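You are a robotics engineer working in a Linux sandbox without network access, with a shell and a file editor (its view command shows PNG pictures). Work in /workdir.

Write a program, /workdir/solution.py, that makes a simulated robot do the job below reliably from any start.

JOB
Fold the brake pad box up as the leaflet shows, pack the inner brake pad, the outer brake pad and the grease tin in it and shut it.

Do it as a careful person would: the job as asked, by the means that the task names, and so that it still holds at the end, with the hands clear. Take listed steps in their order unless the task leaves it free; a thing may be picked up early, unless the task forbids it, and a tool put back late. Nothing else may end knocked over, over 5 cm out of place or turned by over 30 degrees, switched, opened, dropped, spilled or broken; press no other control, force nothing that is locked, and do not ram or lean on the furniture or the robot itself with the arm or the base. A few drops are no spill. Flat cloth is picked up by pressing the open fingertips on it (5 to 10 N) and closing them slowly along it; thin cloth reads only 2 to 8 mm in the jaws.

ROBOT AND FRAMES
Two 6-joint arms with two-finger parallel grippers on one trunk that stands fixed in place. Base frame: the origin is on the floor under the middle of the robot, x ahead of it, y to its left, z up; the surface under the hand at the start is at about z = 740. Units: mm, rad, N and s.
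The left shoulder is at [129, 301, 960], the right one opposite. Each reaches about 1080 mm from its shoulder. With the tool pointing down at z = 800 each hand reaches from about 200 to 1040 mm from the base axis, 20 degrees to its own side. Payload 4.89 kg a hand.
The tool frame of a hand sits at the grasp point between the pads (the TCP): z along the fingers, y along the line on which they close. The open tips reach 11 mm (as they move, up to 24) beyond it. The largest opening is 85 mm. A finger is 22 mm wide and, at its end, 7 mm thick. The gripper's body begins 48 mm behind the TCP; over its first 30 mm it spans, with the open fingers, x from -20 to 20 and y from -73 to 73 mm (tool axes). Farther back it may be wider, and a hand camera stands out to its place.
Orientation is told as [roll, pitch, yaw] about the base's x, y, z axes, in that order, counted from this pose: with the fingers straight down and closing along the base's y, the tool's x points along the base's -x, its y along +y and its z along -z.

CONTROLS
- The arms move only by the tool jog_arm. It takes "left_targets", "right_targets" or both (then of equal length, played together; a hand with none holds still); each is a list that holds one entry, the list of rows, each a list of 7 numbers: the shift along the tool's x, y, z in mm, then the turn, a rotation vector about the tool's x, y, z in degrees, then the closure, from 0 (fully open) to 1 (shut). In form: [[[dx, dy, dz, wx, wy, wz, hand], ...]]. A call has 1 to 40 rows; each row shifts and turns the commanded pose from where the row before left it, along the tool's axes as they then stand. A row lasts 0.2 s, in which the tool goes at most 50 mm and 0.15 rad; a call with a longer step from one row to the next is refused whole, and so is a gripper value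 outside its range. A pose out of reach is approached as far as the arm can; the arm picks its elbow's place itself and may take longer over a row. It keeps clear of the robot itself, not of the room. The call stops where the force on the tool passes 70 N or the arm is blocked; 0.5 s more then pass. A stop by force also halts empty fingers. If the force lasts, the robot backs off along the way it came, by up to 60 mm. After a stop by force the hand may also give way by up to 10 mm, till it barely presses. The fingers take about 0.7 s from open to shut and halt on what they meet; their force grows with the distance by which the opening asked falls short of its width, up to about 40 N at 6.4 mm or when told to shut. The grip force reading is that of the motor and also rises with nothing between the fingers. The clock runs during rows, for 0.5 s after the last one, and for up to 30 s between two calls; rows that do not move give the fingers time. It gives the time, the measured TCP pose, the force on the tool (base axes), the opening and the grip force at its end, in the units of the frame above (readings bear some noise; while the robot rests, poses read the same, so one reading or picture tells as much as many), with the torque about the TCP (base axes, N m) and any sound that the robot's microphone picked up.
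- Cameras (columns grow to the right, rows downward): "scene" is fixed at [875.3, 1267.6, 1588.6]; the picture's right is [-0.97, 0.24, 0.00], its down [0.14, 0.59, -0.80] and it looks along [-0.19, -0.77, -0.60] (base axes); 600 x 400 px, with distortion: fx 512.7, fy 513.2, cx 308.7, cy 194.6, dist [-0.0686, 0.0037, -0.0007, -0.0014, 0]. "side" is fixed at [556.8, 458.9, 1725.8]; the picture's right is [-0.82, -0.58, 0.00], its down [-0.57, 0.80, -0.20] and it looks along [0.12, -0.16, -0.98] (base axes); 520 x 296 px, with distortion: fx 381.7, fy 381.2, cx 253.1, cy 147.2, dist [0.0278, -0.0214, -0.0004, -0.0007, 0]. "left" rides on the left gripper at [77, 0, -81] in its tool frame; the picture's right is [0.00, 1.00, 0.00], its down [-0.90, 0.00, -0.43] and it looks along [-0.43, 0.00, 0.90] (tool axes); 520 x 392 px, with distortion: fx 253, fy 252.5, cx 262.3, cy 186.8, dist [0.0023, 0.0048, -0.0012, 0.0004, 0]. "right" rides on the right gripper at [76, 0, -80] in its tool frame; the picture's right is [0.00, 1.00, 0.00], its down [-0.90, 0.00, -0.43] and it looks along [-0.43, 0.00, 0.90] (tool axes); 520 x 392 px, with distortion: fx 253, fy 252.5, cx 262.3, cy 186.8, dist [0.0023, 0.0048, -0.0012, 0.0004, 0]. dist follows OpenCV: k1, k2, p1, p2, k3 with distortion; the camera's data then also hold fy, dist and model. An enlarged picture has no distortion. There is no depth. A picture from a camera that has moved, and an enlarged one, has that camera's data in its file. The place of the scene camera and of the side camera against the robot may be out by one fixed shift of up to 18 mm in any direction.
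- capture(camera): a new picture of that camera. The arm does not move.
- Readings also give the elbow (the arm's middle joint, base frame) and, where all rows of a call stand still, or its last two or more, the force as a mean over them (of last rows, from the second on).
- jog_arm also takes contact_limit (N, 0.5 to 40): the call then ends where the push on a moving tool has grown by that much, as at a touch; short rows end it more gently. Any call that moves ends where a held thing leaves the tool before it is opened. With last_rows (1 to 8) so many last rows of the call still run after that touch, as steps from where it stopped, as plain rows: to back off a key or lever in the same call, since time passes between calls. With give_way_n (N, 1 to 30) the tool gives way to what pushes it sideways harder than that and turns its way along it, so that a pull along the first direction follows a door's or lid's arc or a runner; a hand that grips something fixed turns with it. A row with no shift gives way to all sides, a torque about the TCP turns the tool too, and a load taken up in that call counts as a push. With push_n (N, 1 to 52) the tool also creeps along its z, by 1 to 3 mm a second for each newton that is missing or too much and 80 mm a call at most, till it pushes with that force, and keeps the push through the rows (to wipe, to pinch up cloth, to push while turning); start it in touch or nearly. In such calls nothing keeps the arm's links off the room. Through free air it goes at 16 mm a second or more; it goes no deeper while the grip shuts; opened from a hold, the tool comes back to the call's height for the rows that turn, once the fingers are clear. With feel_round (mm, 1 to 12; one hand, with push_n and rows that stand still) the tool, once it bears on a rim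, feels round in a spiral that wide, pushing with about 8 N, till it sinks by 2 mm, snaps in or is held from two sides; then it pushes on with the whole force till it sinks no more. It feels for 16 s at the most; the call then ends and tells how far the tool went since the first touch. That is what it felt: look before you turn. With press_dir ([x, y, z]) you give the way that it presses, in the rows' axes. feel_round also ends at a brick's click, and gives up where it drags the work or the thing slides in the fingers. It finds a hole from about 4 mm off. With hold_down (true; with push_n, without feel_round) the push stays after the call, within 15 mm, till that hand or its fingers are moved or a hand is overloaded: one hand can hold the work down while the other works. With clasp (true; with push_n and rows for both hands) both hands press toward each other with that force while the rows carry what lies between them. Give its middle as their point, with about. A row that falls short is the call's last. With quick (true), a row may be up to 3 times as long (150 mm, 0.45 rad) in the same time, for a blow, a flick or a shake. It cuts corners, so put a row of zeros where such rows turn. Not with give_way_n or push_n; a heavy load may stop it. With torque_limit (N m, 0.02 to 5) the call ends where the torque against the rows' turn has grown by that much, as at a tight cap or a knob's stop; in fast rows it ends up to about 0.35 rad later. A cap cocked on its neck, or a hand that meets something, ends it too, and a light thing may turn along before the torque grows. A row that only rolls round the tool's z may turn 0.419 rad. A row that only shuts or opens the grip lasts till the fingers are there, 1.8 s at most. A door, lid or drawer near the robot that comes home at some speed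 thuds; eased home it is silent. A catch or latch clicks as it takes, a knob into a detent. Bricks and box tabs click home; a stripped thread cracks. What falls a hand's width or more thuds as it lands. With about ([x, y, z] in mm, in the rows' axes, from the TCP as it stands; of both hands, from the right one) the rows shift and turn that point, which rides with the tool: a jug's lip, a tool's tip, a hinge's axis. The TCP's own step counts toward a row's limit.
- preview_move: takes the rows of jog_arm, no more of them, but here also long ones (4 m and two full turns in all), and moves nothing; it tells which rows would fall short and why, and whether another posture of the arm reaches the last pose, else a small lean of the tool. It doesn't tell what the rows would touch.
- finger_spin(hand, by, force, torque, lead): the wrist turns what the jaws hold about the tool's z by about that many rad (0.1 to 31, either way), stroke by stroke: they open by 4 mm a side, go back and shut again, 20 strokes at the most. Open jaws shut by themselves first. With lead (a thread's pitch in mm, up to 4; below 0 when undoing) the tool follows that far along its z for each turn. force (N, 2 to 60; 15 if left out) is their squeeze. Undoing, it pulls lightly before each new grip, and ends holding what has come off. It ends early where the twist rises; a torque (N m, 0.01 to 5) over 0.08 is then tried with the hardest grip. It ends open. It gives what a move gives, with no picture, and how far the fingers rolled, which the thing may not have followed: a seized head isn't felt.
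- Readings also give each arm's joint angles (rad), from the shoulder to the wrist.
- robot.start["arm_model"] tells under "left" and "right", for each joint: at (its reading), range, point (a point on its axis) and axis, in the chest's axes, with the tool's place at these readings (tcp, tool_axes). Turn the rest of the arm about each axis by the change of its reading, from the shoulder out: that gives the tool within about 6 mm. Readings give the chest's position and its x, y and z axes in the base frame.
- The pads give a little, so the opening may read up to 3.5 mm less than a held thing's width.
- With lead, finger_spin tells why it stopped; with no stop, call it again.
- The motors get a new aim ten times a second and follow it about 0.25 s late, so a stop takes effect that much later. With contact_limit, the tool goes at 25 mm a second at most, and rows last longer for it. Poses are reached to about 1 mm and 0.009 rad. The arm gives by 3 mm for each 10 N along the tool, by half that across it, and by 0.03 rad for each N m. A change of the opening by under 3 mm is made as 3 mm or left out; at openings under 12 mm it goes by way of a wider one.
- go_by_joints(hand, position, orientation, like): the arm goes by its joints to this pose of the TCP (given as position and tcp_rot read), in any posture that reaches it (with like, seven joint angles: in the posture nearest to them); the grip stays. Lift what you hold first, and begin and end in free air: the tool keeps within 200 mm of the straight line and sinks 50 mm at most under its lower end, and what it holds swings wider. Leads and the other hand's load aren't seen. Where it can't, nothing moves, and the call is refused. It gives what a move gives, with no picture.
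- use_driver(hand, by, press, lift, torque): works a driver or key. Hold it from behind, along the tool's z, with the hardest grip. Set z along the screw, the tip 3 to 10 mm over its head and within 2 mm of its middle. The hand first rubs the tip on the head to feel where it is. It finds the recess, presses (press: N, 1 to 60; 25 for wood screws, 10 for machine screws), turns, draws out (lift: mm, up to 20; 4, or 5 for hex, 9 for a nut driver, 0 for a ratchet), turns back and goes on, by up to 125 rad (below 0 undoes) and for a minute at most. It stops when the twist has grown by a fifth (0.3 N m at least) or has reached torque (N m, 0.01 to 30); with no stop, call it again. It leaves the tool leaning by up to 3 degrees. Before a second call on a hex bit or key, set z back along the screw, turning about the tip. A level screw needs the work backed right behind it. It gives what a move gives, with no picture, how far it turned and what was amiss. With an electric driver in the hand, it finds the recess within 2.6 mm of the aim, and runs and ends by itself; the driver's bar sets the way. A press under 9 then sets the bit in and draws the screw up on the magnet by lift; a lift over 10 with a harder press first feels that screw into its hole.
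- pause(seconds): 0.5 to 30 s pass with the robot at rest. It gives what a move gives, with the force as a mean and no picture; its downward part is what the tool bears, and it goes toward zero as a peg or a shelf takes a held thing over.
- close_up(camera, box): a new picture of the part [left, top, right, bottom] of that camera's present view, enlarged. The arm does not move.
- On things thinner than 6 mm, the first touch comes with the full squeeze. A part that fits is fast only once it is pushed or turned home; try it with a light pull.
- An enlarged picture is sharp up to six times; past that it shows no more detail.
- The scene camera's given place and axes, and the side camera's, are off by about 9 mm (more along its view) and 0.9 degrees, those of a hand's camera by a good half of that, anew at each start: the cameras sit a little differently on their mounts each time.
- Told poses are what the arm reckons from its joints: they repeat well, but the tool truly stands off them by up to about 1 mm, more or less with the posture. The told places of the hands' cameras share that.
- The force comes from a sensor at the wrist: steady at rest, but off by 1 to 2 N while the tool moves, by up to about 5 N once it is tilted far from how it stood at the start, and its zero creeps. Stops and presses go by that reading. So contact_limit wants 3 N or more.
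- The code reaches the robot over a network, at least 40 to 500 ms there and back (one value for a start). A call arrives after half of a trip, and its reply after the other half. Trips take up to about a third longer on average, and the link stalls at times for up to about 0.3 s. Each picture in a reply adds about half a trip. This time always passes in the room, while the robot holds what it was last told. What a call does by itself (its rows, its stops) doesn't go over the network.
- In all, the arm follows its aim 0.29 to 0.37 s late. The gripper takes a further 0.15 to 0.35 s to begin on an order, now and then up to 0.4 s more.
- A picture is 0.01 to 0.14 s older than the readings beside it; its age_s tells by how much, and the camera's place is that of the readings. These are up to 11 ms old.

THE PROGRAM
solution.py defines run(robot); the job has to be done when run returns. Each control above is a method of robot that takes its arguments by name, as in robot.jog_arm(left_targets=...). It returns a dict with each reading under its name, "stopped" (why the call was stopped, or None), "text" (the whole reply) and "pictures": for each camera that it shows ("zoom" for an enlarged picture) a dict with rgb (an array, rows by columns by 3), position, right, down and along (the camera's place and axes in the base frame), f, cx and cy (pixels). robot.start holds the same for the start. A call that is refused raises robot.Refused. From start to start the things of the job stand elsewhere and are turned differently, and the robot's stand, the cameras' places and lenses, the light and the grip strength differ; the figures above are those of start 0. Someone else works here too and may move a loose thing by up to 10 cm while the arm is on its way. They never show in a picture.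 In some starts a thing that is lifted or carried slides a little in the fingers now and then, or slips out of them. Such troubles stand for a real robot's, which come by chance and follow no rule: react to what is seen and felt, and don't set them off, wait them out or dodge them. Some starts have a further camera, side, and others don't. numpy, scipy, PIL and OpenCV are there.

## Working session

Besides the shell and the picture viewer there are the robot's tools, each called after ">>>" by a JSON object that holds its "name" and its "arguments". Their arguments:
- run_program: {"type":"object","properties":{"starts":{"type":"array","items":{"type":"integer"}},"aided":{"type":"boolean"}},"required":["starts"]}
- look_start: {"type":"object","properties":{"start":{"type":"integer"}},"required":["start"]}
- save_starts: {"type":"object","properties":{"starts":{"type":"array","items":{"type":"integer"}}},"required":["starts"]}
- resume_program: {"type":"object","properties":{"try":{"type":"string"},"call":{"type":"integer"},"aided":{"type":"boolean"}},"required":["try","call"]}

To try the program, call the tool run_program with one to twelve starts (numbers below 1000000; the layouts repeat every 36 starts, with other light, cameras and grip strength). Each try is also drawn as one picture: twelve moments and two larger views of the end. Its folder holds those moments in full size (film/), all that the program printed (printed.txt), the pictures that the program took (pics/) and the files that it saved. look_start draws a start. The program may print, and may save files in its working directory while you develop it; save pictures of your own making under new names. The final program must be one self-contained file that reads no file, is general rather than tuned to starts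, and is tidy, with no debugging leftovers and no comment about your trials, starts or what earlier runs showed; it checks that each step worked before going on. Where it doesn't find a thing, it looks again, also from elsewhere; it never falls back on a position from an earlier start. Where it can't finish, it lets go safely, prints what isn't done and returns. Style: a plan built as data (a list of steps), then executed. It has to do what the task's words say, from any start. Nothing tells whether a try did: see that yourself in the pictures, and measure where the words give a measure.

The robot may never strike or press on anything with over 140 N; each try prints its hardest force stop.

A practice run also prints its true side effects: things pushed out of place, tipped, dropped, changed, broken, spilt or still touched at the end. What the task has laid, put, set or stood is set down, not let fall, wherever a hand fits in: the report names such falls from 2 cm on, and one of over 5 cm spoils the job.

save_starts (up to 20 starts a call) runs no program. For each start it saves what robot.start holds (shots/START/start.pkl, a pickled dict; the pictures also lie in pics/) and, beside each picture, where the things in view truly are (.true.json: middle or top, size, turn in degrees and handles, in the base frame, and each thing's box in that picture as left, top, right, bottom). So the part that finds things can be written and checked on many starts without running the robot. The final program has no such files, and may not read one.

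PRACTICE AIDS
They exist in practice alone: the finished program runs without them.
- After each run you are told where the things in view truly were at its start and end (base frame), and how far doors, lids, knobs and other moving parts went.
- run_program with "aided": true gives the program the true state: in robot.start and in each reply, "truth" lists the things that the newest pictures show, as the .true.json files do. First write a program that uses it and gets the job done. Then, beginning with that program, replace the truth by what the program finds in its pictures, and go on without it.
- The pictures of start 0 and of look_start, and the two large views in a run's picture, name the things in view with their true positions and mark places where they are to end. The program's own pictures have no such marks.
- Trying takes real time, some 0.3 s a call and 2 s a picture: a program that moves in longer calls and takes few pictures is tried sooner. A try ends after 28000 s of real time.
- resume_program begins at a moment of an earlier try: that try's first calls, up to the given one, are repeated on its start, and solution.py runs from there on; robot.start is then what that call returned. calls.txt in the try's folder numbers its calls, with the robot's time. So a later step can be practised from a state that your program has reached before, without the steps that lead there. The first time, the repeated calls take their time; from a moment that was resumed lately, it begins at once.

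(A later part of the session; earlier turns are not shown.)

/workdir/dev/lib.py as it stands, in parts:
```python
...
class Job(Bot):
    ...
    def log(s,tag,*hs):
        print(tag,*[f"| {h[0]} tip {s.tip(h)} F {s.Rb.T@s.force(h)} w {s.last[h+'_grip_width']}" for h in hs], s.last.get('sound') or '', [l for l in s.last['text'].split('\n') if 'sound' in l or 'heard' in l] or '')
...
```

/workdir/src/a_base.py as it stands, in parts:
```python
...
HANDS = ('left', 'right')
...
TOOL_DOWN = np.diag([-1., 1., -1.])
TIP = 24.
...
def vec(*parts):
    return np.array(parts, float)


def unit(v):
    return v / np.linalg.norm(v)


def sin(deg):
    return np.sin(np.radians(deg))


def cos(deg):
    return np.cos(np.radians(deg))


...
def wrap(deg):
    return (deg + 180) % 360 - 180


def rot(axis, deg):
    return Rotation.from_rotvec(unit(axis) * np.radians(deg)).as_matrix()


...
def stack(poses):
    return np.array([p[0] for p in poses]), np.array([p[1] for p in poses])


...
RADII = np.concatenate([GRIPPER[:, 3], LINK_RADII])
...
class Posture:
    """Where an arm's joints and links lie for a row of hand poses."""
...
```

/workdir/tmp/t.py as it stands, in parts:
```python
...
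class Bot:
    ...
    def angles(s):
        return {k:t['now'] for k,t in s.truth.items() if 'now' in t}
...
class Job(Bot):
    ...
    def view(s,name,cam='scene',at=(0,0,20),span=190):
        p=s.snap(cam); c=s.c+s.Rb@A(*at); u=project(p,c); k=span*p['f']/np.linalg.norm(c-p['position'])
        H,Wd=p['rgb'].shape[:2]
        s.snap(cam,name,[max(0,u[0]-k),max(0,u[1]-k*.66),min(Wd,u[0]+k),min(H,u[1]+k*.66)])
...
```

>>> {"name": "run_program", "arguments": {"starts": [23]}}

```text
start 23: the program ran to its end; ended at 209 s after 70 calls; force stops 0; side effects: none; picture: runs/049_start23/film.png
truly, at the start (base frame, mm): brake pad box middle [624.0, -117.0, 741.0], turned 91.0 degrees; inner brake pad middle [1053.0, -308.0, 749.0], turned -116.0 degrees; brake pad box inside top [622.0, -117.0, 743.0], turned 91.0 degrees; outer brake pad middle [889.0, -267.0, 749.0], turned -6.0 degrees; grease tin middle [752.0, -313.0, 749.0], turned -32.0 degrees; box leaflet middle [718.0, -519.0, 873.0], turned -178.0 degrees; brake pad box right back ear middle [527.0, -6.0, 741.0], turned to 0.0 degrees (shut 90.0, open 0.0); brake pad box right side middle [622.0, -4.0, 741.0], turned to 0.0 degrees (shut 90.0, open 0.0); brake pad box right lid wing middle [433.0, -17.0, 741.0], turned to 0.0 degrees (shut 90.0, open 0.0); brake pad box back wall middle [528.0, -119.0, 741.0], turned to -0.0 degrees (shut 90.0, open 0.0); brake pad box right front ear middle [720.0, -3.0, 741.0], turned to -0.0 degrees (shut 90.0, open 0.0); brake pad box lid middle [438.0, -120.0, 741.0], turned to 0.0 degrees (shut 90.0, open 0.0); brake pad box front wall middle [720.0, -116.0, 741.0], turned to -0.0 degrees (shut 90.0, open 0.0); brake pad box left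 back ear middle [531.0, -231.0, 741.0], turned to 0.0 degrees (shut 90.0, open 0.0); brake pad box wall top middle [745.0, -115.0, 741.0], turned to -0.0 degrees (shut 90.0, open 0.0); brake pad box left side middle [626.0, -230.0, 741.0], turned to 0.0 degrees (shut 90.0, open 0.0)
truly, at the end (base frame, mm): brake pad box middle [624.0, -117.0, 741.0], turned 91.0 degrees; inner brake pad middle [1053.0, -308.0, 749.0], turned -116.0 degrees; brake pad box inside top [622.0, -117.0, 743.0], turned 91.0 degrees; outer brake pad middle [889.0, -267.0, 749.0], turned -6.0 degrees; grease tin middle [752.0, -313.0, 749.0], turned -32.0 degrees; brake pad box right back ear middle [527.0, -6.0, 741.0], turned to 0.0 degrees (shut 90.0, open 0.0); brake pad box right lid wing middle [433.0, -17.0, 741.0], turned to 0.0 degrees (shut 90.0, open 0.0); brake pad box right side middle [622.0, -4.0, 741.0], turned to 0.0 degrees (shut 90.0, open 0.0); brake pad box back wall middle [528.0, -119.0, 741.0], turned to -0.0 degrees (shut 90.0, open 0.0); brake pad box lid middle [438.0, -120.0, 741.0], turned to 0.0 degrees (shut 90.0, open 0.0); brake pad box lid flap middle [352.0, -121.0, 741.0], turned to 0.0 degrees (shut 90.0, open 0.0); brake pad box left lid wing middle [437.0, -223.0, 741.0], turned to 0.0 degrees (shut 90.0, open 0.0); brake pad box right front ear middle [720.0, -3.0, 741.0], turned to -0.0 degrees (shut 90.0, open 0.0); brake pad box left back ear middle [531.0, -231.0, 741.0], turned to 0.0 degrees (shut 90.0, open 0.0); brake pad box front wall middle [720.0, -116.0, 741.0], turned to -0.0 degrees (shut 90.0, open 0.0); brake pad box left side middle [626.0, -230.0, 741.0], turned to 0.0 degrees (shut 90.0, open 0.0)
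truly, parts that move: brake pad box right back ear turns from 90 (shut) to 0 (open) degrees: 0 at the start, 0 to 0 on the way, 0 at the end; brake pad box right side turns from 90 (shut) to 0 (open) degrees: 0 at the start, 0 to 0 on the way, 0 at the end; brake pad box right lid wing turns from 90 (shut) to 0 (open) degrees: 0 at the start, 0 to 0 on the way, 0 at the end; brake pad box back wall turns from 90 (shut) to 0 (open) degrees: -0 at the start, -0 to -0 on the way, -0 at the end; brake pad box right front ear turns from 90 (shut) to 0 (open) degrees: -0 at the start, -0 to -0 on the way, -0 at the end; brake pad box lid turns from 90 (shut) to 0 (open) degrees: 0 at the start, 0 to 0 on the way, 0 at the end; brake pad box front wall turns from 90 (shut) to 0 (open) degrees: -0 at the start, -0 to -0 on the way, -0 at the end; brake pad box left back ear turns from 90 (shut) to 0 (open) degrees: 0 at the start, 0 to 0 on the way, 0 at the end
er arm; short by 13.0 mm and 0.017 
7 2 29 [-11.7 -23.8 -35.3] (np.int64(14), np.int64(19)) 338 right hand would fall short: row 30, 31, 32, 33, 34, 35, 36, 37, 38, 39, 40 (row 30: the arm would meet the other arm; short by 12
8 0 32 [ -0.6 -11.3 -23.6] (np.int64(17), np.int64(19)) 301 right hand would fall short: row 33, 34, 35, 36, 37, 38, 39, 40 (row 33: the arm would meet the other arm; short by 4.0 mm and 0.0
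8 1 free, min gap 30.0 every row is in reach
8 2 30 [-34.6 -24.7 -27. ] (np.int64(6), np.int64(8)) 367 right hand would fall short: row 31, 32, 33, 34, 35, 36, 37, 38, 39, 40 (row 31: the arm would meet the other arm; short by 13.0 m
9 0 free, min gap -36.0 every row is in reach
9 1 34 [ -3.5 -16.3 -27. ] (np.int64(7), np.int64(9)) 268 right hand would fall short: row 35, 36, 37, 38, 39, 40 (row 35: the arm would meet the other arm; short by 4.0 mm and 0.0 rad; no
9 2 free, min gap 99.0 every row is in reach
10 0 34 [-17.5 -26.9 -34.9] (np.int64(9), np.int64(12)) 385 right hand would fall short: row 35, 36, 37, 38, 39, 40 (row 35: the arm would meet the other arm; short by 12.0 mm and 0.035 rad;
10 1 free, min gap 4.0 every row is in reach
10 2 37 [-27.3 -36.  -43.9] (np.int64(17), np.int64(19)) 338 right hand would fall short: row 38, 39, 40 (row 38: the arm would meet the other arm; short by 8.0 mm and 0.017 rad; no clear pos
11 0 26 [-25.4 -35.3 -32.4] (np.int64(4), np.int64(8)) 382 right hand would fall short: row 27, 28, 29, 30, 31, 32, 33, 34, 35, 36, 37, 38, 39, 40 (row 27: the arm would meet the other arm;
11 1 21 [  0.2 -12.1 -25.3] (np.int64(17), np.int64(16)) 383 right hand would fall short: row 22, 23, 24, 25, 26, 27, 28, 29, 30, 31, 32, 33, 34, 35, 36, 37, 38, 39, 40 (row 22: the arm would
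11 2 24 [-11.9 -24.  -35.9] (np.int64(4), np.int64(8)) 371 right hand would fall short: row 25, 26, 27, 28, 29, 30, 31, 32, 33, 34, 35, 36, 37, 38, 39, 40 (row 25: the arm would meet the ot
12 0 free, min gap 1.0 every row is in reach
12 1 free, min gap 67.0 every row is in reach
12 2 free, min gap 14.0 every row is in reach
13 0 22 [ -5.6 -14.4 -21.6] (np.int64(17), np.int64(16)) 231 right hand would fall short: row 23, 24, 25, 26, 27, 28, 29, 30, 31, 32, 33, 34, 35, 36, 37, 38, 39, 40 (row 23: the arm would mee
13 1 30 [-14.2 -22.  -29.3] (np.int64(14), np.int64(19)) 226 right hand would fall short: row 31, 32, 33, 34, 35, 36, 37, 38, 39, 40 (row 31: the arm would meet the other arm; short by 11.0 m
13 2 free, min gap -16.0 every row is in reach
```

```bash
cd /workdir; sed -e 's/right hand would fall short.*(row/(row/' -e 's/np.int64//g' runs/049_start23/printed.txt | cut -c1-150 | grep -v "free, min gap [0-9]" | head -30; head -1 runs/049_start23/printed.txt | cut -c1-900
```

```text
dict_keys(['stopped', 'text', '(row 36: the arm would meet the other arm; short by 13.0 mm and 0.0 rad; no clear posture reaches the last pose from he
0 0 35 [-14.2 -26.7 -37.8] ((17), (19)) 288 (row 36: the arm would meet the other arm; short by 13.0 mm and 0.0 rad; no cl
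0 1 30 [1.6 0.8 4. ] ((17), (19)) 333 (row 31: the arm would meet the other arm; short by 5.0 mm
0 2 30 [  5.5 -10.4 -25.9] ((17), (18)) 207 (row 31: the arm would meet the other arm; short by 12.0 m
1 0 30 [ 7.3 -0.6 -5.2] ((17), (19)) 182 (row 31: the arm would meet the other arm; short by 17.0 m
1 1 29 [ -4.6 -20.8 -35.5] ((17), (19)) 149 (row 30: the arm would meet the other arm; short by 8.
1 2 28 [  9.2  -5.7 -18.6] ((17), (19)) 225 (row 29: the arm would meet the other arm; short b
2 0 30 [-5.7 -8.7 -8.6] ((17), (19)) 405 (row 31: the arm would meet the other arm; short by 10.0 m
2 1 34 [-13.4 -21.2 -27.1] ((17), (19)) 396 (row 35: the arm would meet the other arm; short by 10.0 mm and 0.035 rad;
2 2 34 [17.5  9.8 -3.1] ((17), (23)) 369 (row 35: the arm would meet the other arm; short by 5.0 mm and 0.017 rad; 
3 0 20 [ -1.1 -15.6 -29.9] ((14), (19)) 424 (row 21: the arm w
3 1 32 [10.7  1.  -7.7] ((17), (24)) 451 (row 33: the arm would meet the other arm; short by 8.0 mm and 0.0
3 2 35 [  1.5  -9.3 -19.4] ((17), (23)) 401 (row 36: the arm would meet the other arm; short by 12.0 mm and 0.035 rad; no 
4 0 22 [ -1.1  -8.4 -15.7] ((9), (13)) 258 (row 23: the arm would mee
4 1 29 [ -4.5  -9.2 -14.6] ((17), (16)) 255 (row 30: the arm would meet the other arm; short by 5.
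4 2 24 [-10.8 -18.1 -24.3] ((14), (19)) 233 (row 25: the arm would meet the ot
5 0 27 [-13.7 -21.2 -27.4] ((17), (16)) 254 (row 28: the arm would meet the other arm; sho
5 1 26 [ -4.9 -11.4 -20.3] ((17), (18)) 251 (row 27: the arm would meet the other arm;
5 2 23 [ -0.2 -12.3 -23.9] ((9), (13)) 277 (row 24: the arm would meet th
6 0 28 [ 5.6 -0.3 -3.8] ((17), (19)) 377 (row 29: the arm would meet the other arm; short b
6 1 25 [ -7.6 -21.7 -35. ] ((17), (19)) 389 (row 26: the arm would meet the other 
6 2 25 [ -6.1 -17.3 -26.1] ((17), (19)) 386 (row 26: the arm would meet the other 
7 0 25 [ -2.7 -13.  -26.9] ((17), (16)) 153 (row 26: the arm would meet the other 
7 1 33 [-17.8 -28.6 -38. ] ((17), (19)) 345 (row 34: the arm would meet the other arm; short by 13.0 mm and 0.017 
7 2 29 [-11.7 -23.8 -35.3] ((14), (19)) 338 (row 30: the arm would meet the other arm; short by 12
8 0 32 [ -0.6 -11.3 -23.6] ((17), (19)) 301 (row 33: the arm would meet the other arm; short by 4.0 mm and 0.0
8 2 30 [-34.6 -24.7 -27. ] ((6), (8)) 367 (row 31: the arm would meet the other arm; short by 13.0 m
9 0 free, min gap -36.0 every row is in reach
9 1 34 [ -3.5 -16.3 -27. ] ((7), (9)) 268 (row 35: the arm would meet the other arm; short by 4.0 mm and 0.0 rad; no
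10 0 34 [-17.5 -26.9 -34.9] ((9), (12)) 385 (row 35: the arm would meet the other arm; short by 12.0 mm and 0.035 rad;
dict_keys(['stopped', 'text', 'right hand would fall short', 'pictures']) right hand would fall short: row 36, 37, 38, 39, 40 (row 36: the arm would meet the other arm; short by 13.0 mm and 0.0 rad; no clear posture reaches the last pose from here; it does with the tool turned by [0.524, 0.035, -0.017] rad about the base axes)
```

```bash
cd /workdir
cat tmp/rect.py; ls runs/003_start4 runs/004_start10 runs/005_start10 runs/003_start4/pics runs/004_start10/pics | head -80
```

```text
import sys; sys.path.insert(0,'dev')
from lib import *
from scipy.optimize import least_squares
c=A(624.2,-117.2,742.8); Rb=rot(Z,90.9)
S=4
outs=[]
for i,(y0,y1) in enumerate([(-180,-50),(55,130),(115,300)]):
    xs=np.arange(-145,145,1/S); ys=np.arange(y1,y0,-1/S)
    XX,YY=np.meshgrid(xs,ys); P=c+XX[...,None]*Rb[:,0]+YY[...,None]*Rb[:,1]
    p=pickle.load(open(f'runs/013_start23/z{i}.pkl','rb')); u=project(p,P).astype('f4')
    im=cv2.remap(p['rgb'][:,:,::-1].copy(),u[...,0],u[...,1],cv2.INTER_CUBIC)
    f=im.astype(float); m=((f[...,2]-f[...,0])>15).astype('u1')
    cs,_=cv2.findContours(m,cv2.RETR_CCOMP,cv2.CHAIN_APPROX_NONE)
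    for k in cs:
        if cv2.contourArea(k)>800:
            a=cv2.approxPolyDP(k,2.5,True)[:,0]
            print(i,[(round(float(xs[x]),1),round(float(ys[y]),1)) for x,y in a])
    outs.append(im)
pads=np.hstack([cv2.resize(cv2.imread(f'runs/013_start23/{n}.png'),(580,400)) for n in ('pad','pads')])
cv2.imwrite('tmp/a.png',np.vstack([outs[0],pads]))
runs/003_start4:
blank.png
calls.txt
film
film.png
leaf.png
leaf1.png
leaf2.png
leaf3.png
leaf4.png
leaf5.png
leaf6.png
pics
printed.txt
solution.py

runs/003_start4/pics:
000_left.json
000_left.png
000_right.json
000_right.png
000_scene.json
000_scene.png
000_side.json
000_side.png
001_zoom.json
001_zoom.png
002_zoom.json
002_zoom.png
003_zoom.json
003_zoom.png
004_zoom.json
004_zoom.png
005_zoom.json
005_zoom.png
006_zoom.json
006_zoom.png
007_zoom.json
007_zoom.png
008_zoom.json
008_zoom.png

runs/004_start10:
calls.txt
film
film.png
fl0.5.pkl
fl0.5.png
fl0.8.pkl
fl0.8.png
fl0.pkl
fl0.png
fl1.pkl
fl1.png
grease.pkl
grease.png
inner.pkl
inner.png
outer.pkl
outer.png
pics
printed.txt
r.pkl
r.png
solution.py
top.pkl
top.png
z0.pkl
z0.png
z1.pkl
z1.png
z2.pkl
z2.png
z3.pkl
z3.png
z4.pkl
z4.png
z5.pkl
z5.png
```

```bash
cd /workdir; python3 tmp/rect.py; python3 - <<'EOF'
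import cv2,numpy as np
a=cv2.imread('tmp/a.png'); t=cv2.imread('runs/004_start10/top.png'); r=cv2.imread('runs/004_start10/inner.png')
b=np.zeros((400,1160,3),'u1'); b[:392,:520]=t; b[:r.shape[0],580:580+r.shape[1]]=r[:400,:580]
cv2.imwrite('tmp/a.png',np.vstack([a,b]))
EOF
```

```text
0 [(-131.0, -50.0), (-130.8, -73.8), (-129.0, -76.8), (-129.2, -108.2), (-128.2, -111.2), (-119.0, -128.5), (-93.2, -128.8), (-91.5, -126.8), (-91.5, -120.0), (-86.8, -121.2), (-84.0, -161.5), (-83.0, -165.8), (-66.5, -166.0), (-64.8, -168.2), (-62.0, -169.0), (-34.5, -168.8), (-31.2, -166.0), (-26.8, -165.8), (29.8, -166.0), (31.8, -166.5), (34.0, -168.8), (59.8, -169.0), (63.8, -168.8), (66.5, -166.0), (82.0, -166.0), (83.2, -165.2), (86.5, -121.2), (91.2, -120.2), (91.5, -127.8), (93.0, -129.0), (118.5, -129.0), (121.8, -124.5), (129.0, -109.2), (128.8, -76.5), (130.8, -73.5), (131.0, -50.0)]
0 [(31.2, -70.0), (35.2, -69.0), (61.8, -69.0), (66.0, -69.8), (66.2, -72.5), (64.0, -73.2), (32.2, -73.2), (31.2, -72.5)]
0 [(-66.5, -70.5), (-64.5, -69.0), (-32.5, -69.2), (-31.5, -71.5), (-32.2, -73.0), (-64.8, -73.2), (-66.2, -72.5)]
1 [(-128.5, 96.8), (-128.2, 69.8), (-130.2, 67.0), (-130.5, 55.2), (131.2, 55.2), (131.0, 67.8), (129.2, 69.2), (129.2, 97.5), (119.0, 116.8), (92.5, 116.5), (91.8, 108.8), (92.0, 69.8), (91.5, 69.0), (90.0, 69.8), (89.2, 73.0), (89.8, 110.2), (89.2, 113.0), (85.8, 114.2), (85.5, 118.0), (95.0, 122.2), (103.2, 130.0), (-102.5, 130.0), (-94.2, 122.2), (-84.8, 118.0), (-84.8, 114.5), (-87.8, 113.8), (-88.8, 112.5), (-88.5, 71.8), (-89.0, 69.5), (-90.2, 68.5), (-91.5, 69.8), (-91.2, 115.0), (-92.2, 116.8), (-118.0, 116.8), (-120.0, 114.5)]
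2 [(-112.2, 120.5), (-111.5, 115.2), (-92.0, 115.2), (-92.0, 120.5), (-93.0, 121.2), (-110.8, 121.2)]
2 [(118.5, 231.2), (85.5, 245.0), (85.0, 250.8), (80.2, 252.0), (79.0, 253.5), (69.2, 283.5), (68.0, 285.0), (-68.0, 285.0), (-69.2, 283.5), (-79.0, 253.8), (-80.0, 252.2), (-85.0, 250.8), (-85.5, 245.2), (-115.2, 233.2), (-118.8, 230.8), (-118.8, 161.0), (-112.5, 148.0), (-104.8, 136.0), (-97.8, 128.8), (-93.5, 125.8), (-85.5, 122.8), (-85.5, 119.0), (-88.2, 118.2), (-89.2, 115.2), (89.2, 115.2), (88.2, 118.0), (85.2, 118.8), (85.0, 122.2), (86.2, 123.5), (91.8, 124.5), (97.8, 128.5), (104.8, 136.0), (112.5, 148.0), (118.5, 160.0)]
```

View /workdir/tmp/a.png

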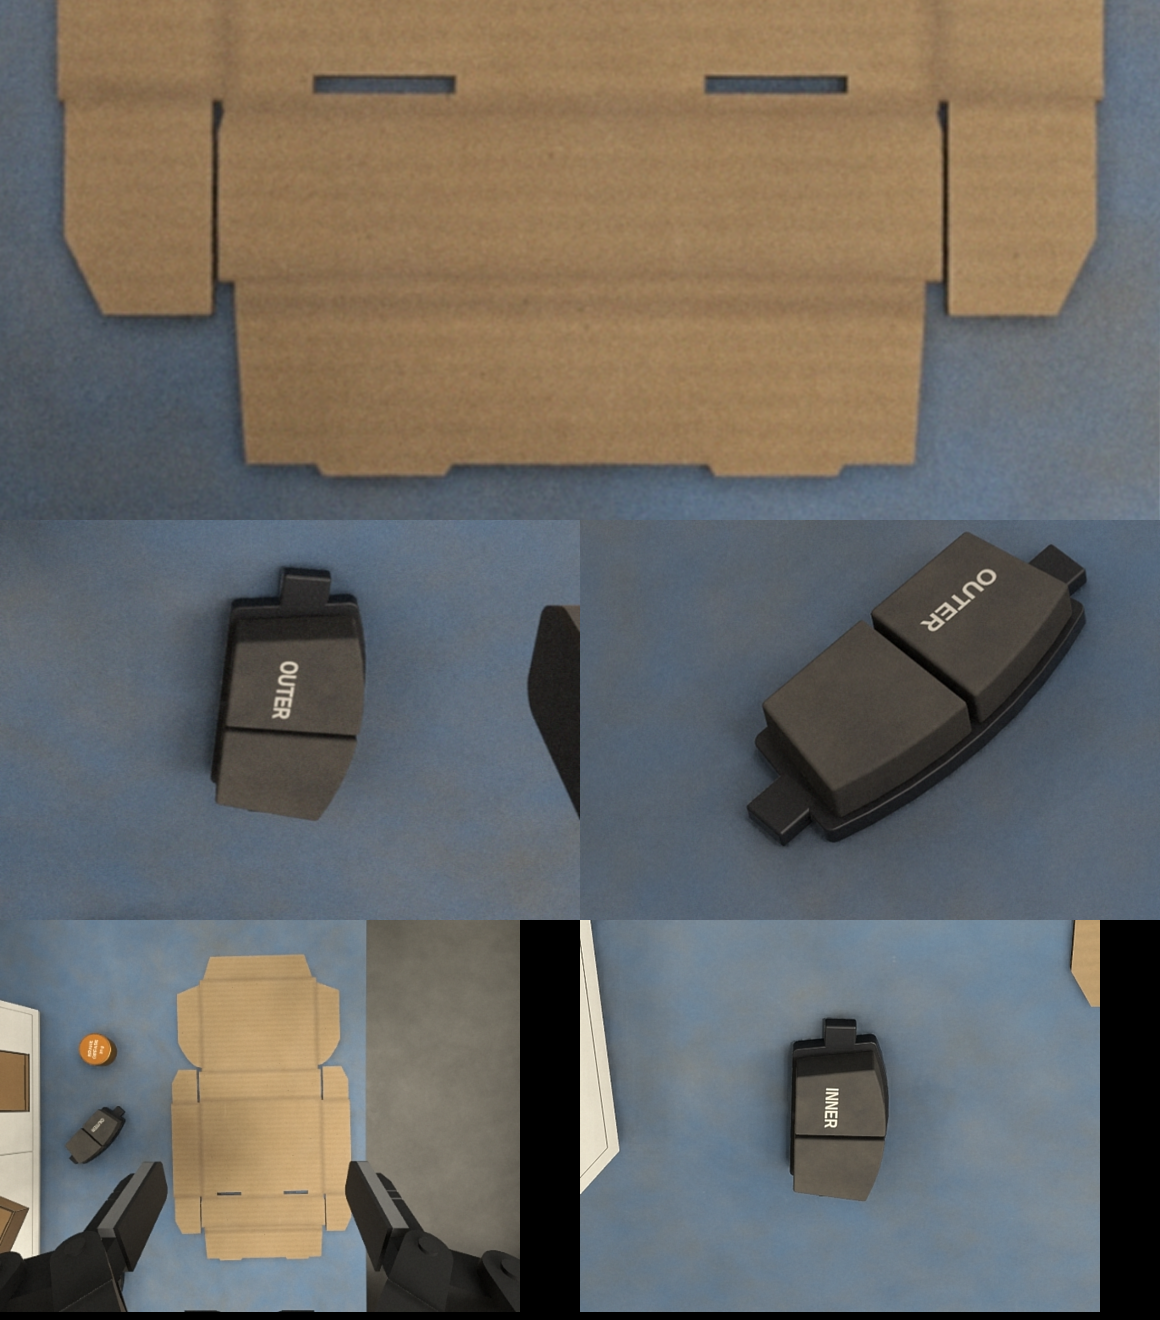

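```bash
cd /workdir; cat > src/b_box.py <<'EOF'


# ---------------------------------------------------------------- the box's shape

CARD = 3.
Panel = namedtuple('Panel', 'parent hinge out outline')


def both_halves(half):
    return half + [(-x, y) for x, y in reversed(half)]


def flat_panels():
    """Every panel of the flat blank: what it hangs on, its crease and its outline."""
    panels = {
        'floor': Panel(None, (0, 0), Y, both_halves([(91.5, -74), (91.5, 74)])),
        'front wall': Panel('floor', (0, -74), -Y, both_halves([(93, -117), (93, -78), (91.5, -74)])),
        'wall top': Panel('front wall', (0, -117), -Y, both_halves([(88.5, -124), (89, -117)])),
        'inner wall': Panel('wall top', (0, -124), -Y, both_halves(
            [(32, -164), (35, -167), (65, -167), (68, -164), (85.2, -164), (88.5, -124)])),
        'back wall': Panel('floor', (0, 74), Y, both_halves([(91.5, 74), (91.5, 117)])),
        'lid': Panel('back wall', (0, 117), Y, both_halves([(87, 117), (87, 255)])),
        'flap': Panel('lid', (0, 255), Y, both_halves([(81.5, 255), (70.5, 289.5)])),
    }
    for s, name in ((-1, 'left '), (1, 'right ')):
        for part, parent, hinge, out, outline in (
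                ('side', 'floor', (91.5, 0), s * X, [(91.5, -70.7), (134.5, -70.7), (134.5, 70.7), (91.5, 70.7)]),
                ('front ear', name + 'side', (0, -70.7), -Y,
                 [(94.5, -126), (121.5, -126), (132.3, -106), (132.3, -70.7), (94.5, -70.7)]),
                ('back ear', name + 'side', (0, 70.7), Y,
                 [(94.5, 70.7), (132.3, 70.7), (132.3, 100), (122, 120), (94.5, 120)]),
                ('wing', 'lid', (87, 0), s * X, [(87, 122), (94, 124), (100, 128), (107.5, 135.5), (115.4, 148),
                                                 (121.7, 161), (121.7, 234), (87, 248)])):
            panels[name + part] = Panel(parent, (s * hinge[0], hinge[1]), out, [(s * x, y) for x, y in outline[::s]])
    return panels


PANELS = flat_panels()
SIDE_NAME = {-1: 'left ', 1: 'right '}


def rim(outline, spacing):
    """Points along a counter-clockwise outline, with its direction at each."""
    points, along = [], []
    for a, b in zip(np.array(outline, float), np.roll(outline, -1, 0)):
        n = max(1, round(np.linalg.norm(b - a) / spacing))
        points += [a + (b - a) * (i + .5) / n for i in range(n)]
        along += [unit(b - a)] * n
    return np.array(points), np.array(along)


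def raised(points, z):
    points = np.asarray(points, float)
    return np.concatenate([points, np.full(points.shape[:-1] + (1,), float(z))], -1)


def fold(angles):
    """For each panel (R, t) that takes its flat points to where they are at these crease angles."""
    frames = {'floor': (np.eye(3), np.zeros(3))}
    for name, panel in PANELS.items():
        if panel.parent:
            R, t = frames[panel.parent]
            turn, hinge = rot(np.cross(panel.out, Z), angles.get(name, 0)), vec(*panel.hinge, CARD / 2)
            frames[name] = R @ turn, R @ (hinge - turn @ hinge) + t
    return frames


def card_points(angles):
    """Points that outline the folded card in the box frame, for keeping clear of it."""
    return np.concatenate([raised(rim(PANELS[name].outline, 14)[0], CARD / 2) @ R.T + t
                           for name, (R, t) in fold(angles).items()])


class Place(namedtuple('Place', 'origin yaw')):
    """A frame that stands upright on the table."""

    @property
    def axes(self):
        c, s = cos(self.yaw), sin(self.yaw)
        return np.array([[c, -s, 0], [s, c, 0], [0, 0, 1]])

    def to_base(self, points):
        return self.origin + points @ self.axes.T

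    def to_local(self, points):
        return (points - self.origin) @ self.axes

    def pose(self, local):
        return (self.to_base(local[0]), self.axes @ local[1]) + tuple(local[2:])

    def moved(self, dx, dy, turn=0):
        return Place(self.origin + (dx, dy, 0), self.yaw + turn)
EOF
cat > src/c_see.py <<'EOF'


# ---------------------------------------------------------------- pictures

def sample(image, uv, outside=0):
    """Image values at pixel places of any shape."""
    flat = uv.reshape(-1, 2).astype(np.float32)
    rows = np.resize(flat, (-(-len(flat) // 1024), 1024, 2))
    values = cv2.remap(image, rows, None, cv2.INTER_LINEAR, borderValue=(outside,) * 4)
    return values.reshape((-1,) + image.shape[2:])[:len(flat)].reshape(uv.shape[:-1] + image.shape[2:])


class View:
    """A picture with its camera. warmth is 0 on the table, about 0.4 on greys and 0.75 on card."""

    def __init__(self, picture, arms, table_colour=None):
        self.picture = picture
        self.position = np.array(picture['position'], float)
        self.axes = np.column_stack([picture['right'], picture['down'], picture['along']])
        self.rgb = picture['rgb'].astype(np.float32) + 4
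        self.seen = np.ones(self.rgb.shape[:2], np.float32)
        self.hide(arms)
        log = np.log(cv2.GaussianBlur(self.rgb, (0, 0), .7))
        if table_colour is None:
            cool = cv2.blur(log[..., 0] - log[..., 2], (5, 5))
            shown = (self.seen > 0) & (log[..., 1] > np.percentile(log[..., 1], 75) - 1)
            table_colour = np.median(log[shown & (cool < np.percentile(cool[shown], 4) + .17)], 0)
        self.table_colour = table_colour
        log -= table_colour
        self.warmth = log[..., 0] - log[..., 2]
        self.green = log[..., 1] - (log[..., 0] + log[..., 2]) / 2
        self.light = log.mean(2)

    def hide(self, arms):
        for balls in arms:
            for ball, radius in zip(balls, RADII):
                local = (ball - self.position) @ self.axes
                if local[2] > 130 and np.hypot(*local[:2]) < 1.4 * local[2]:
                    size = self.picture['f'] * (radius + 8) * np.linalg.norm(local) / local[2] ** 2
                    cv2.circle(self.seen, tuple(int(u) for u in self.project(ball)), int(size), 0, -1)

    def project(self, points, position=None, axes=None):
        """Pixel places of points; those behind or far beside the camera land off the picture."""
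        p = self.picture
        local = (points - (self.position if position is None else position)) @ (self.axes if axes is None else axes)
        depth = np.maximum(local[..., 2], 1e-3)
        x, y = np.clip(local[..., 0] / depth, -1.6, 1.6), np.clip(local[..., 1] / depth, -1.6, 1.6)
        k1, k2, p1, p2, k3 = p['dist'] if p.get('dist') is not None else np.zeros(5)
        r2 = np.minimum(x * x + y * y, 2)
        gain = 1 + r2 * (k1 + r2 * (k2 + r2 * k3))
        x, y = x * gain + 2 * p1 * x * y + p2 * (r2 + 2 * x * x), y * gain + p1 * (r2 + 2 * y * y) + 2 * p2 * x * y
        return np.stack([p['f'] * x + p['cx'], p.get('fy', p['f']) * y + p['cy']], -1)

    def at(self, image, points):
        """Values of one of the view's images at points in the room; 0 where they are not seen."""
        return sample((image * self.seen).astype(np.float32), self.project(points))

    def card(self):
        """+1 where the picture shows card, -1 where it shows something else."""
        return np.where((self.warmth > .55) & (self.warmth < 1.05) & (self.green > 0) & (self.light > -.6), 1., -1.)


def floor_grid(middle, half, cell):
    steps = np.arange(-half, half + cell / 2, cell)
    return middle + raised(np.stack(np.meshgrid(steps, steps), -1), 0)


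def blobs(mask, opening=0):
    """Masks of the connected parts, the largest first."""
    mask = mask.astype(np.uint8)
    if opening:
        mask = cv2.morphologyEx(mask, cv2.MORPH_OPEN, cv2.getStructuringElement(cv2.MORPH_ELLIPSE, (opening,) * 2))
    count, labels, stats, _ = cv2.connectedComponentsWithStats(mask, connectivity=4)
    return [labels == i for i in sorted(range(1, count), key=lambda i: -stats[i, cv2.CC_STAT_AREA])[:12]]


def match_blank(views, middle, half, cell, yaws):
    """The place near middle where the flat blank's outline fits best, and the share that fits."""
    grid = floor_grid(middle, half + 330, cell)
    evidence = sum(view.at(view.card(), grid + CARD * Z) for view in views)
    evidence = np.clip(evidence, -1, 1).astype(np.float32)
    n = round(330 / cell)
    best = (-np.inf, None)
    for yaw in yaws:
        shape = np.zeros((2 * n + 1,) * 2, np.uint8)
        for panel in PANELS.values():
            corners = Place(np.zeros(3), yaw).to_base(raised(panel.outline, 0))[:, :2] / cell + n
            cv2.fillPoly(shape, [np.round(corners * 16).astype(np.int32)], 1, shift=4)
        ring = cv2.dilate(shape, cv2.getStructuringElement(cv2.MORPH_ELLIPSE, (2 * round(30 / cell) + 1,) * 2)) - shape
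        template = (shape / shape.sum() - ring / ring.sum()).astype(np.float32) / 2
        _, score, _, (col, row) = cv2.minMaxLoc(cv2.matchTemplate(evidence, template, cv2.TM_CCORR))
        if score > best[0]:
            best = (score, Place(grid[row + n, col + n], yaw))
    return best[1], best[0]


def find_table(view, blank):
    """The table top round the blank: its place and half sizes."""
    grid = floor_grid(blank.origin, 900, 6)
    local = blank.to_local(grid)
    blue = view.at((view.warmth < .2) & (view.light > -.5), grid) > .5
    parts = blobs(blue, 5)
    near = (abs(local[..., 0]) < 200) & (abs(local[..., 1] - 60) < 300)
    top = np.any([part for part in parts if (part & near).sum() > 100], 0)
    (x, y), size, yaw = cv2.minAreaRect(grid[top][:, :2].astype(np.float32))
    return Place(vec(x, y, blank.origin[2]), yaw), np.array(size) / 2


LEAFLET_HALF, LEAFLET_HEIGHT, LEAFLET_RIDGE, LEAFLET_DEPTH = 210, 265, 134, 193


def leaflet_face(across, up):
    """Points of the leaflet's sloping face; its frame has y from the foot of the face to the back."""
    slope = unit(vec(0, LEAFLET_RIDGE, LEAFLET_HEIGHT))
    return np.asarray(across, float)[:, None] * X + np.asarray(up, float)[:, None] * slope


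def find_leaflet(view, table, half):
    """The place of the standing leaflet: a bright, grey-white sheet with a darker surround."""
    white = np.where((view.warmth > .2) & (view.warmth < .6), np.clip(view.light, -.2, 1), -.2)
    tall = np.hypot(LEAFLET_RIDGE, LEAFLET_HEIGHT)
    points, along = rim([(-LEAFLET_HALF, 0), (LEAFLET_HALF, 0), (LEAFLET_HALF, tall), (-LEAFLET_HALF, tall)], 45)
    inward = along[:, ::-1] * (-1, 1)

    def scores(places, band, blur):
        image = cv2.GaussianBlur((white * view.seen).astype(np.float32), (0, 0), blur)
        weight = cv2.GaussianBlur(view.seen, (0, 0), blur)
        local = np.stack([leaflet_face(*(points + k * band * inward).T) for k in (1, -1)])
        uv = view.project(np.array([place.to_base(local) for place in places]))
        seen = sample(weight, uv)
        value = sample(image, uv) / np.maximum(seen, .3)
        return (np.clip(value[:, 0] - value[:, 1], -.3, .3) * (seen.min(1) > .3)).mean(1)

    places = [Place(table.to_base(vec(x, y, 0)), table.yaw + turn)
              for x in np.arange(-half[0], half[0], 25) for y in np.arange(-half[1], half[1], 25)
              for turn in (0, 90, 180, 270)]
    places = [place for place in places if place.to_local(view.position)[1] < 0]
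    best = places[np.argmax(scores(places, 28, 4))]
    for step, band, blur in ((10, 16, 2.5), (4, 9, 1.2)):
        places = [best.moved(i * step, j * step, k * step / 4) for i, j, k in itertools.product(range(-3, 4), repeat=3)]
        found = scores(places, band, blur)
        best = places[np.argmax(found)]
    return best, found.max()
EOF
cat > tmp/v1.py <<'EOF'
import pickle,sys,time
sys.path.insert(0,'tmp'); from lay import L
def pose(r,h):
    R=Rotation.from_euler('xyz',r[h+'_tcp_rot']).as_matrix()@TOOL_DOWN
    return np.array(r[h+'_position'])+TIP*R[:,2],R
ims=[]; res={}
for s in range(36):
    st=pickle.load(open(f'shots/{s}/start.pkl','rb')); T=L[s]; t0=time.time()
    arms=[Posture(h,*stack([pose(st,h)])).balls[0] for h in HANDS]
    v=View(st['pictures']['scene'],arms)
    b,sc=match_blank([v],vec(700,100,740),560,8,range(0,360,4))
    tb,half=find_table(v,b); lf,ls=find_leaflet(v,tb,half)
    t=T['brake pad box']; o=f"{s} blank {sc:.2f} err {(b.origin[:2]-t['centre'][:2]).round()} {wrap(b.yaw-t['yaw'])} table {(2*half).round()} {tb.yaw:.0f} leaf {ls:.2f}"
    if 'box leaflet' in T: l=T['box leaflet']; o+=f" {(lf.to_base(vec(0,96.5,0))[:2]-l['centre'][:2]-(b.origin[:2]-t['centre'][:2])).round()} {wrap(lf.yaw-l['yaw']):.0f}"
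    print(o,round(time.time()-t0,1)); res[s]=(tuple(b),tuple(tb),half,tuple(lf))
    im=np.ascontiguousarray(st['pictures']['scene']['rgb'][:,:,::-1]); im[v.seen==0]//=2
    dr=lambda P,c: cv2.polylines(im,[v.project(P).round().astype('i4')],True,c,2)
    dr(tb.to_base(raised(half*np.array([(-1,-1),(1,-1),(1,1),(-1,1)]),0)),(0,255,0)); dr(lf.to_base(leaflet_face([-210,210,210,-210],[0,0,297,297])),(0,0,255))
    im=cv2.resize(im,(300,200),interpolation=cv2.INTER_AREA); cv2.putText(im,str(s),(5,20),0,.6,(0,255,255),2); ims.append(im)
cv2.imwrite('tmp/a.png',np.vstack([np.hstack(ims[i*6:i*6+6]) for i in range(6)])); pickle.dump(res,open('tmp/scene.pkl','wb'))
EOF
cat src/a_base.py src/b_box.py src/c_see.py tmp/v1.py > tmp/t.py; python3 tmp/t.py
```

```text
0 blank 0.81 err [-10.   5.] -1.0 table [929. 700.] 45 leaf 0.27 0.2
1 blank 0.90 err [  9. -11.] -1.0 table [922. 693.] 45 leaf 0.24 0.2
2 blank 0.88 err [17. -1.] -2.0 table [908. 702.] 44 leaf 0.27 0.1
3 blank 0.90 err [21. 15.] 0.0 table [920. 695.] 47 leaf 0.26 0.1
4 blank 0.94 err [  5. -31.] -1.0 table [949. 721.] 45 leaf 0.23 0.2
5 blank 0.89 err [  3. -28.] -3.0 table [708. 942.] 90 leaf 0.20 [-7.  6.] 0 0.1
6 blank 0.92 err [16. -3.] 1.0 table [696. 924.] 90 leaf 0.28 [-5. -7.] -2 0.1
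7 blank 0.91 err [ 4. 12.] 0.0 table [937. 698.] 45 leaf 0.18 0.1
8 blank 0.75 err [-30. -16.] -1.0 table [956. 714.] 45 leaf 0.23 0.1
9 blank 0.90 err [-30.   8.] 2.0 table [702. 960.] 90 leaf 0.22 [17.  3.] 1 0.2
10 blank 0.93 err [ -2. -24.] 1.0 table [720. 930.] 90 leaf 0.27 0.2
11 blank 0.90 err [12. 12.] 0.0 table [929. 696.] 45 leaf 0.25 0.1
12 blank 0.92 err [-21. -25.] 2.0 table [732. 954.] 90 leaf 0.23 [-2.  2.] -0 0.2
13 blank 0.92 err [-3. 16.] -2.0 table [690. 918.] 90 leaf 0.26 [12.  2.] -0 0.1
14 blank 0.94 err [ 3. 13.] 2.0 table [942. 715.] 46 leaf 0.15 0.2
15 blank 0.93 err [-18.  13.] -1.0 table [938. 709.] 45 leaf 0.24 0.1
16 blank 0.91 err [19. 34.] 0.0 table [881. 702.] 42 leaf 0.14 [14.  3.] -1 0.1
17 blank 0.94 err [-17.   1.] 0.0 table [956. 722.] 45 leaf 0.24 0.2
18 blank 0.93 err [32. -9.] -2.0 table [936. 708.] 44 leaf 0.26 0.2
19 blank 0.92 err [11. 11.] -2.0 table [928. 711.] 44 leaf 0.26 [ 0. -5.] -3 0.2
20 blank 0.94 err [ 5. 10.] -2.0 table [948. 710.] 45 leaf 0.23 0.2
21 blank 0.90 err [-3. 20.] 0.0 table [921. 705.] 45 leaf 0.26 [-2. -0.] -1 0.2
22 blank 0.90 err [44. -2.] 1.0 table [912. 702.] -0 leaf 0.28 [ -3. -13.] -2 0.2
23 blank 0.92 err [-22.  -1.] 1.0 table [932. 697.] 1 leaf 0.25 [15. -1.] 1 0.2
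24 blank 0.93 err [18. -5.] 0.0 table [935. 706.] 46 leaf 0.25 [ 6. -8.] 0 0.2
25 blank 0.94 err [-16. -14.] 0.0 table [952. 714.] 46 leaf 0.24 0.2
26 blank 0.90 err [-24.   8.] 1.0 table [924. 705.] 46 leaf 0.22 0.1
27 blank 0.93 err [ -1. -10.] 2.0 table [702. 942.] 90 leaf 0.24 [5. 1.] 0 0.2
28 blank 0.88 err [ 1. 12.] -3.0 table [684. 930.] 90 leaf 0.22 [-4. -1.] -1 0.2
29 blank 0.89 err [21.  6.] 0.0 table [917. 692.] 45 leaf 0.13 0.1
30 blank 0.94 err [-23. -14.] 1.0 table [956. 722.] 44 leaf 0.24 0.2
31 blank 0.89 err [ 1. -4.] -1.0 table [972. 732.] -0 leaf 0.22 [-3. -7.] 2 0.2
32 blank 0.93 err [ 4. -1.] -1.0 table [930. 704.] 45 leaf 0.26 0.2
33 blank 0.90 err [56.  5.] -1.0 table [1170.  516.] 24 leaf 0.14 0.2
34 blank 0.91 err [ 2. 13.] 2.0 table [944. 710.] 46 leaf 0.25 0.2
35 blank 0.92 err [ 4. 22.] 0.0 table [963. 713.] 44 leaf 0.21 [-14. -13.] -1 0.2
```

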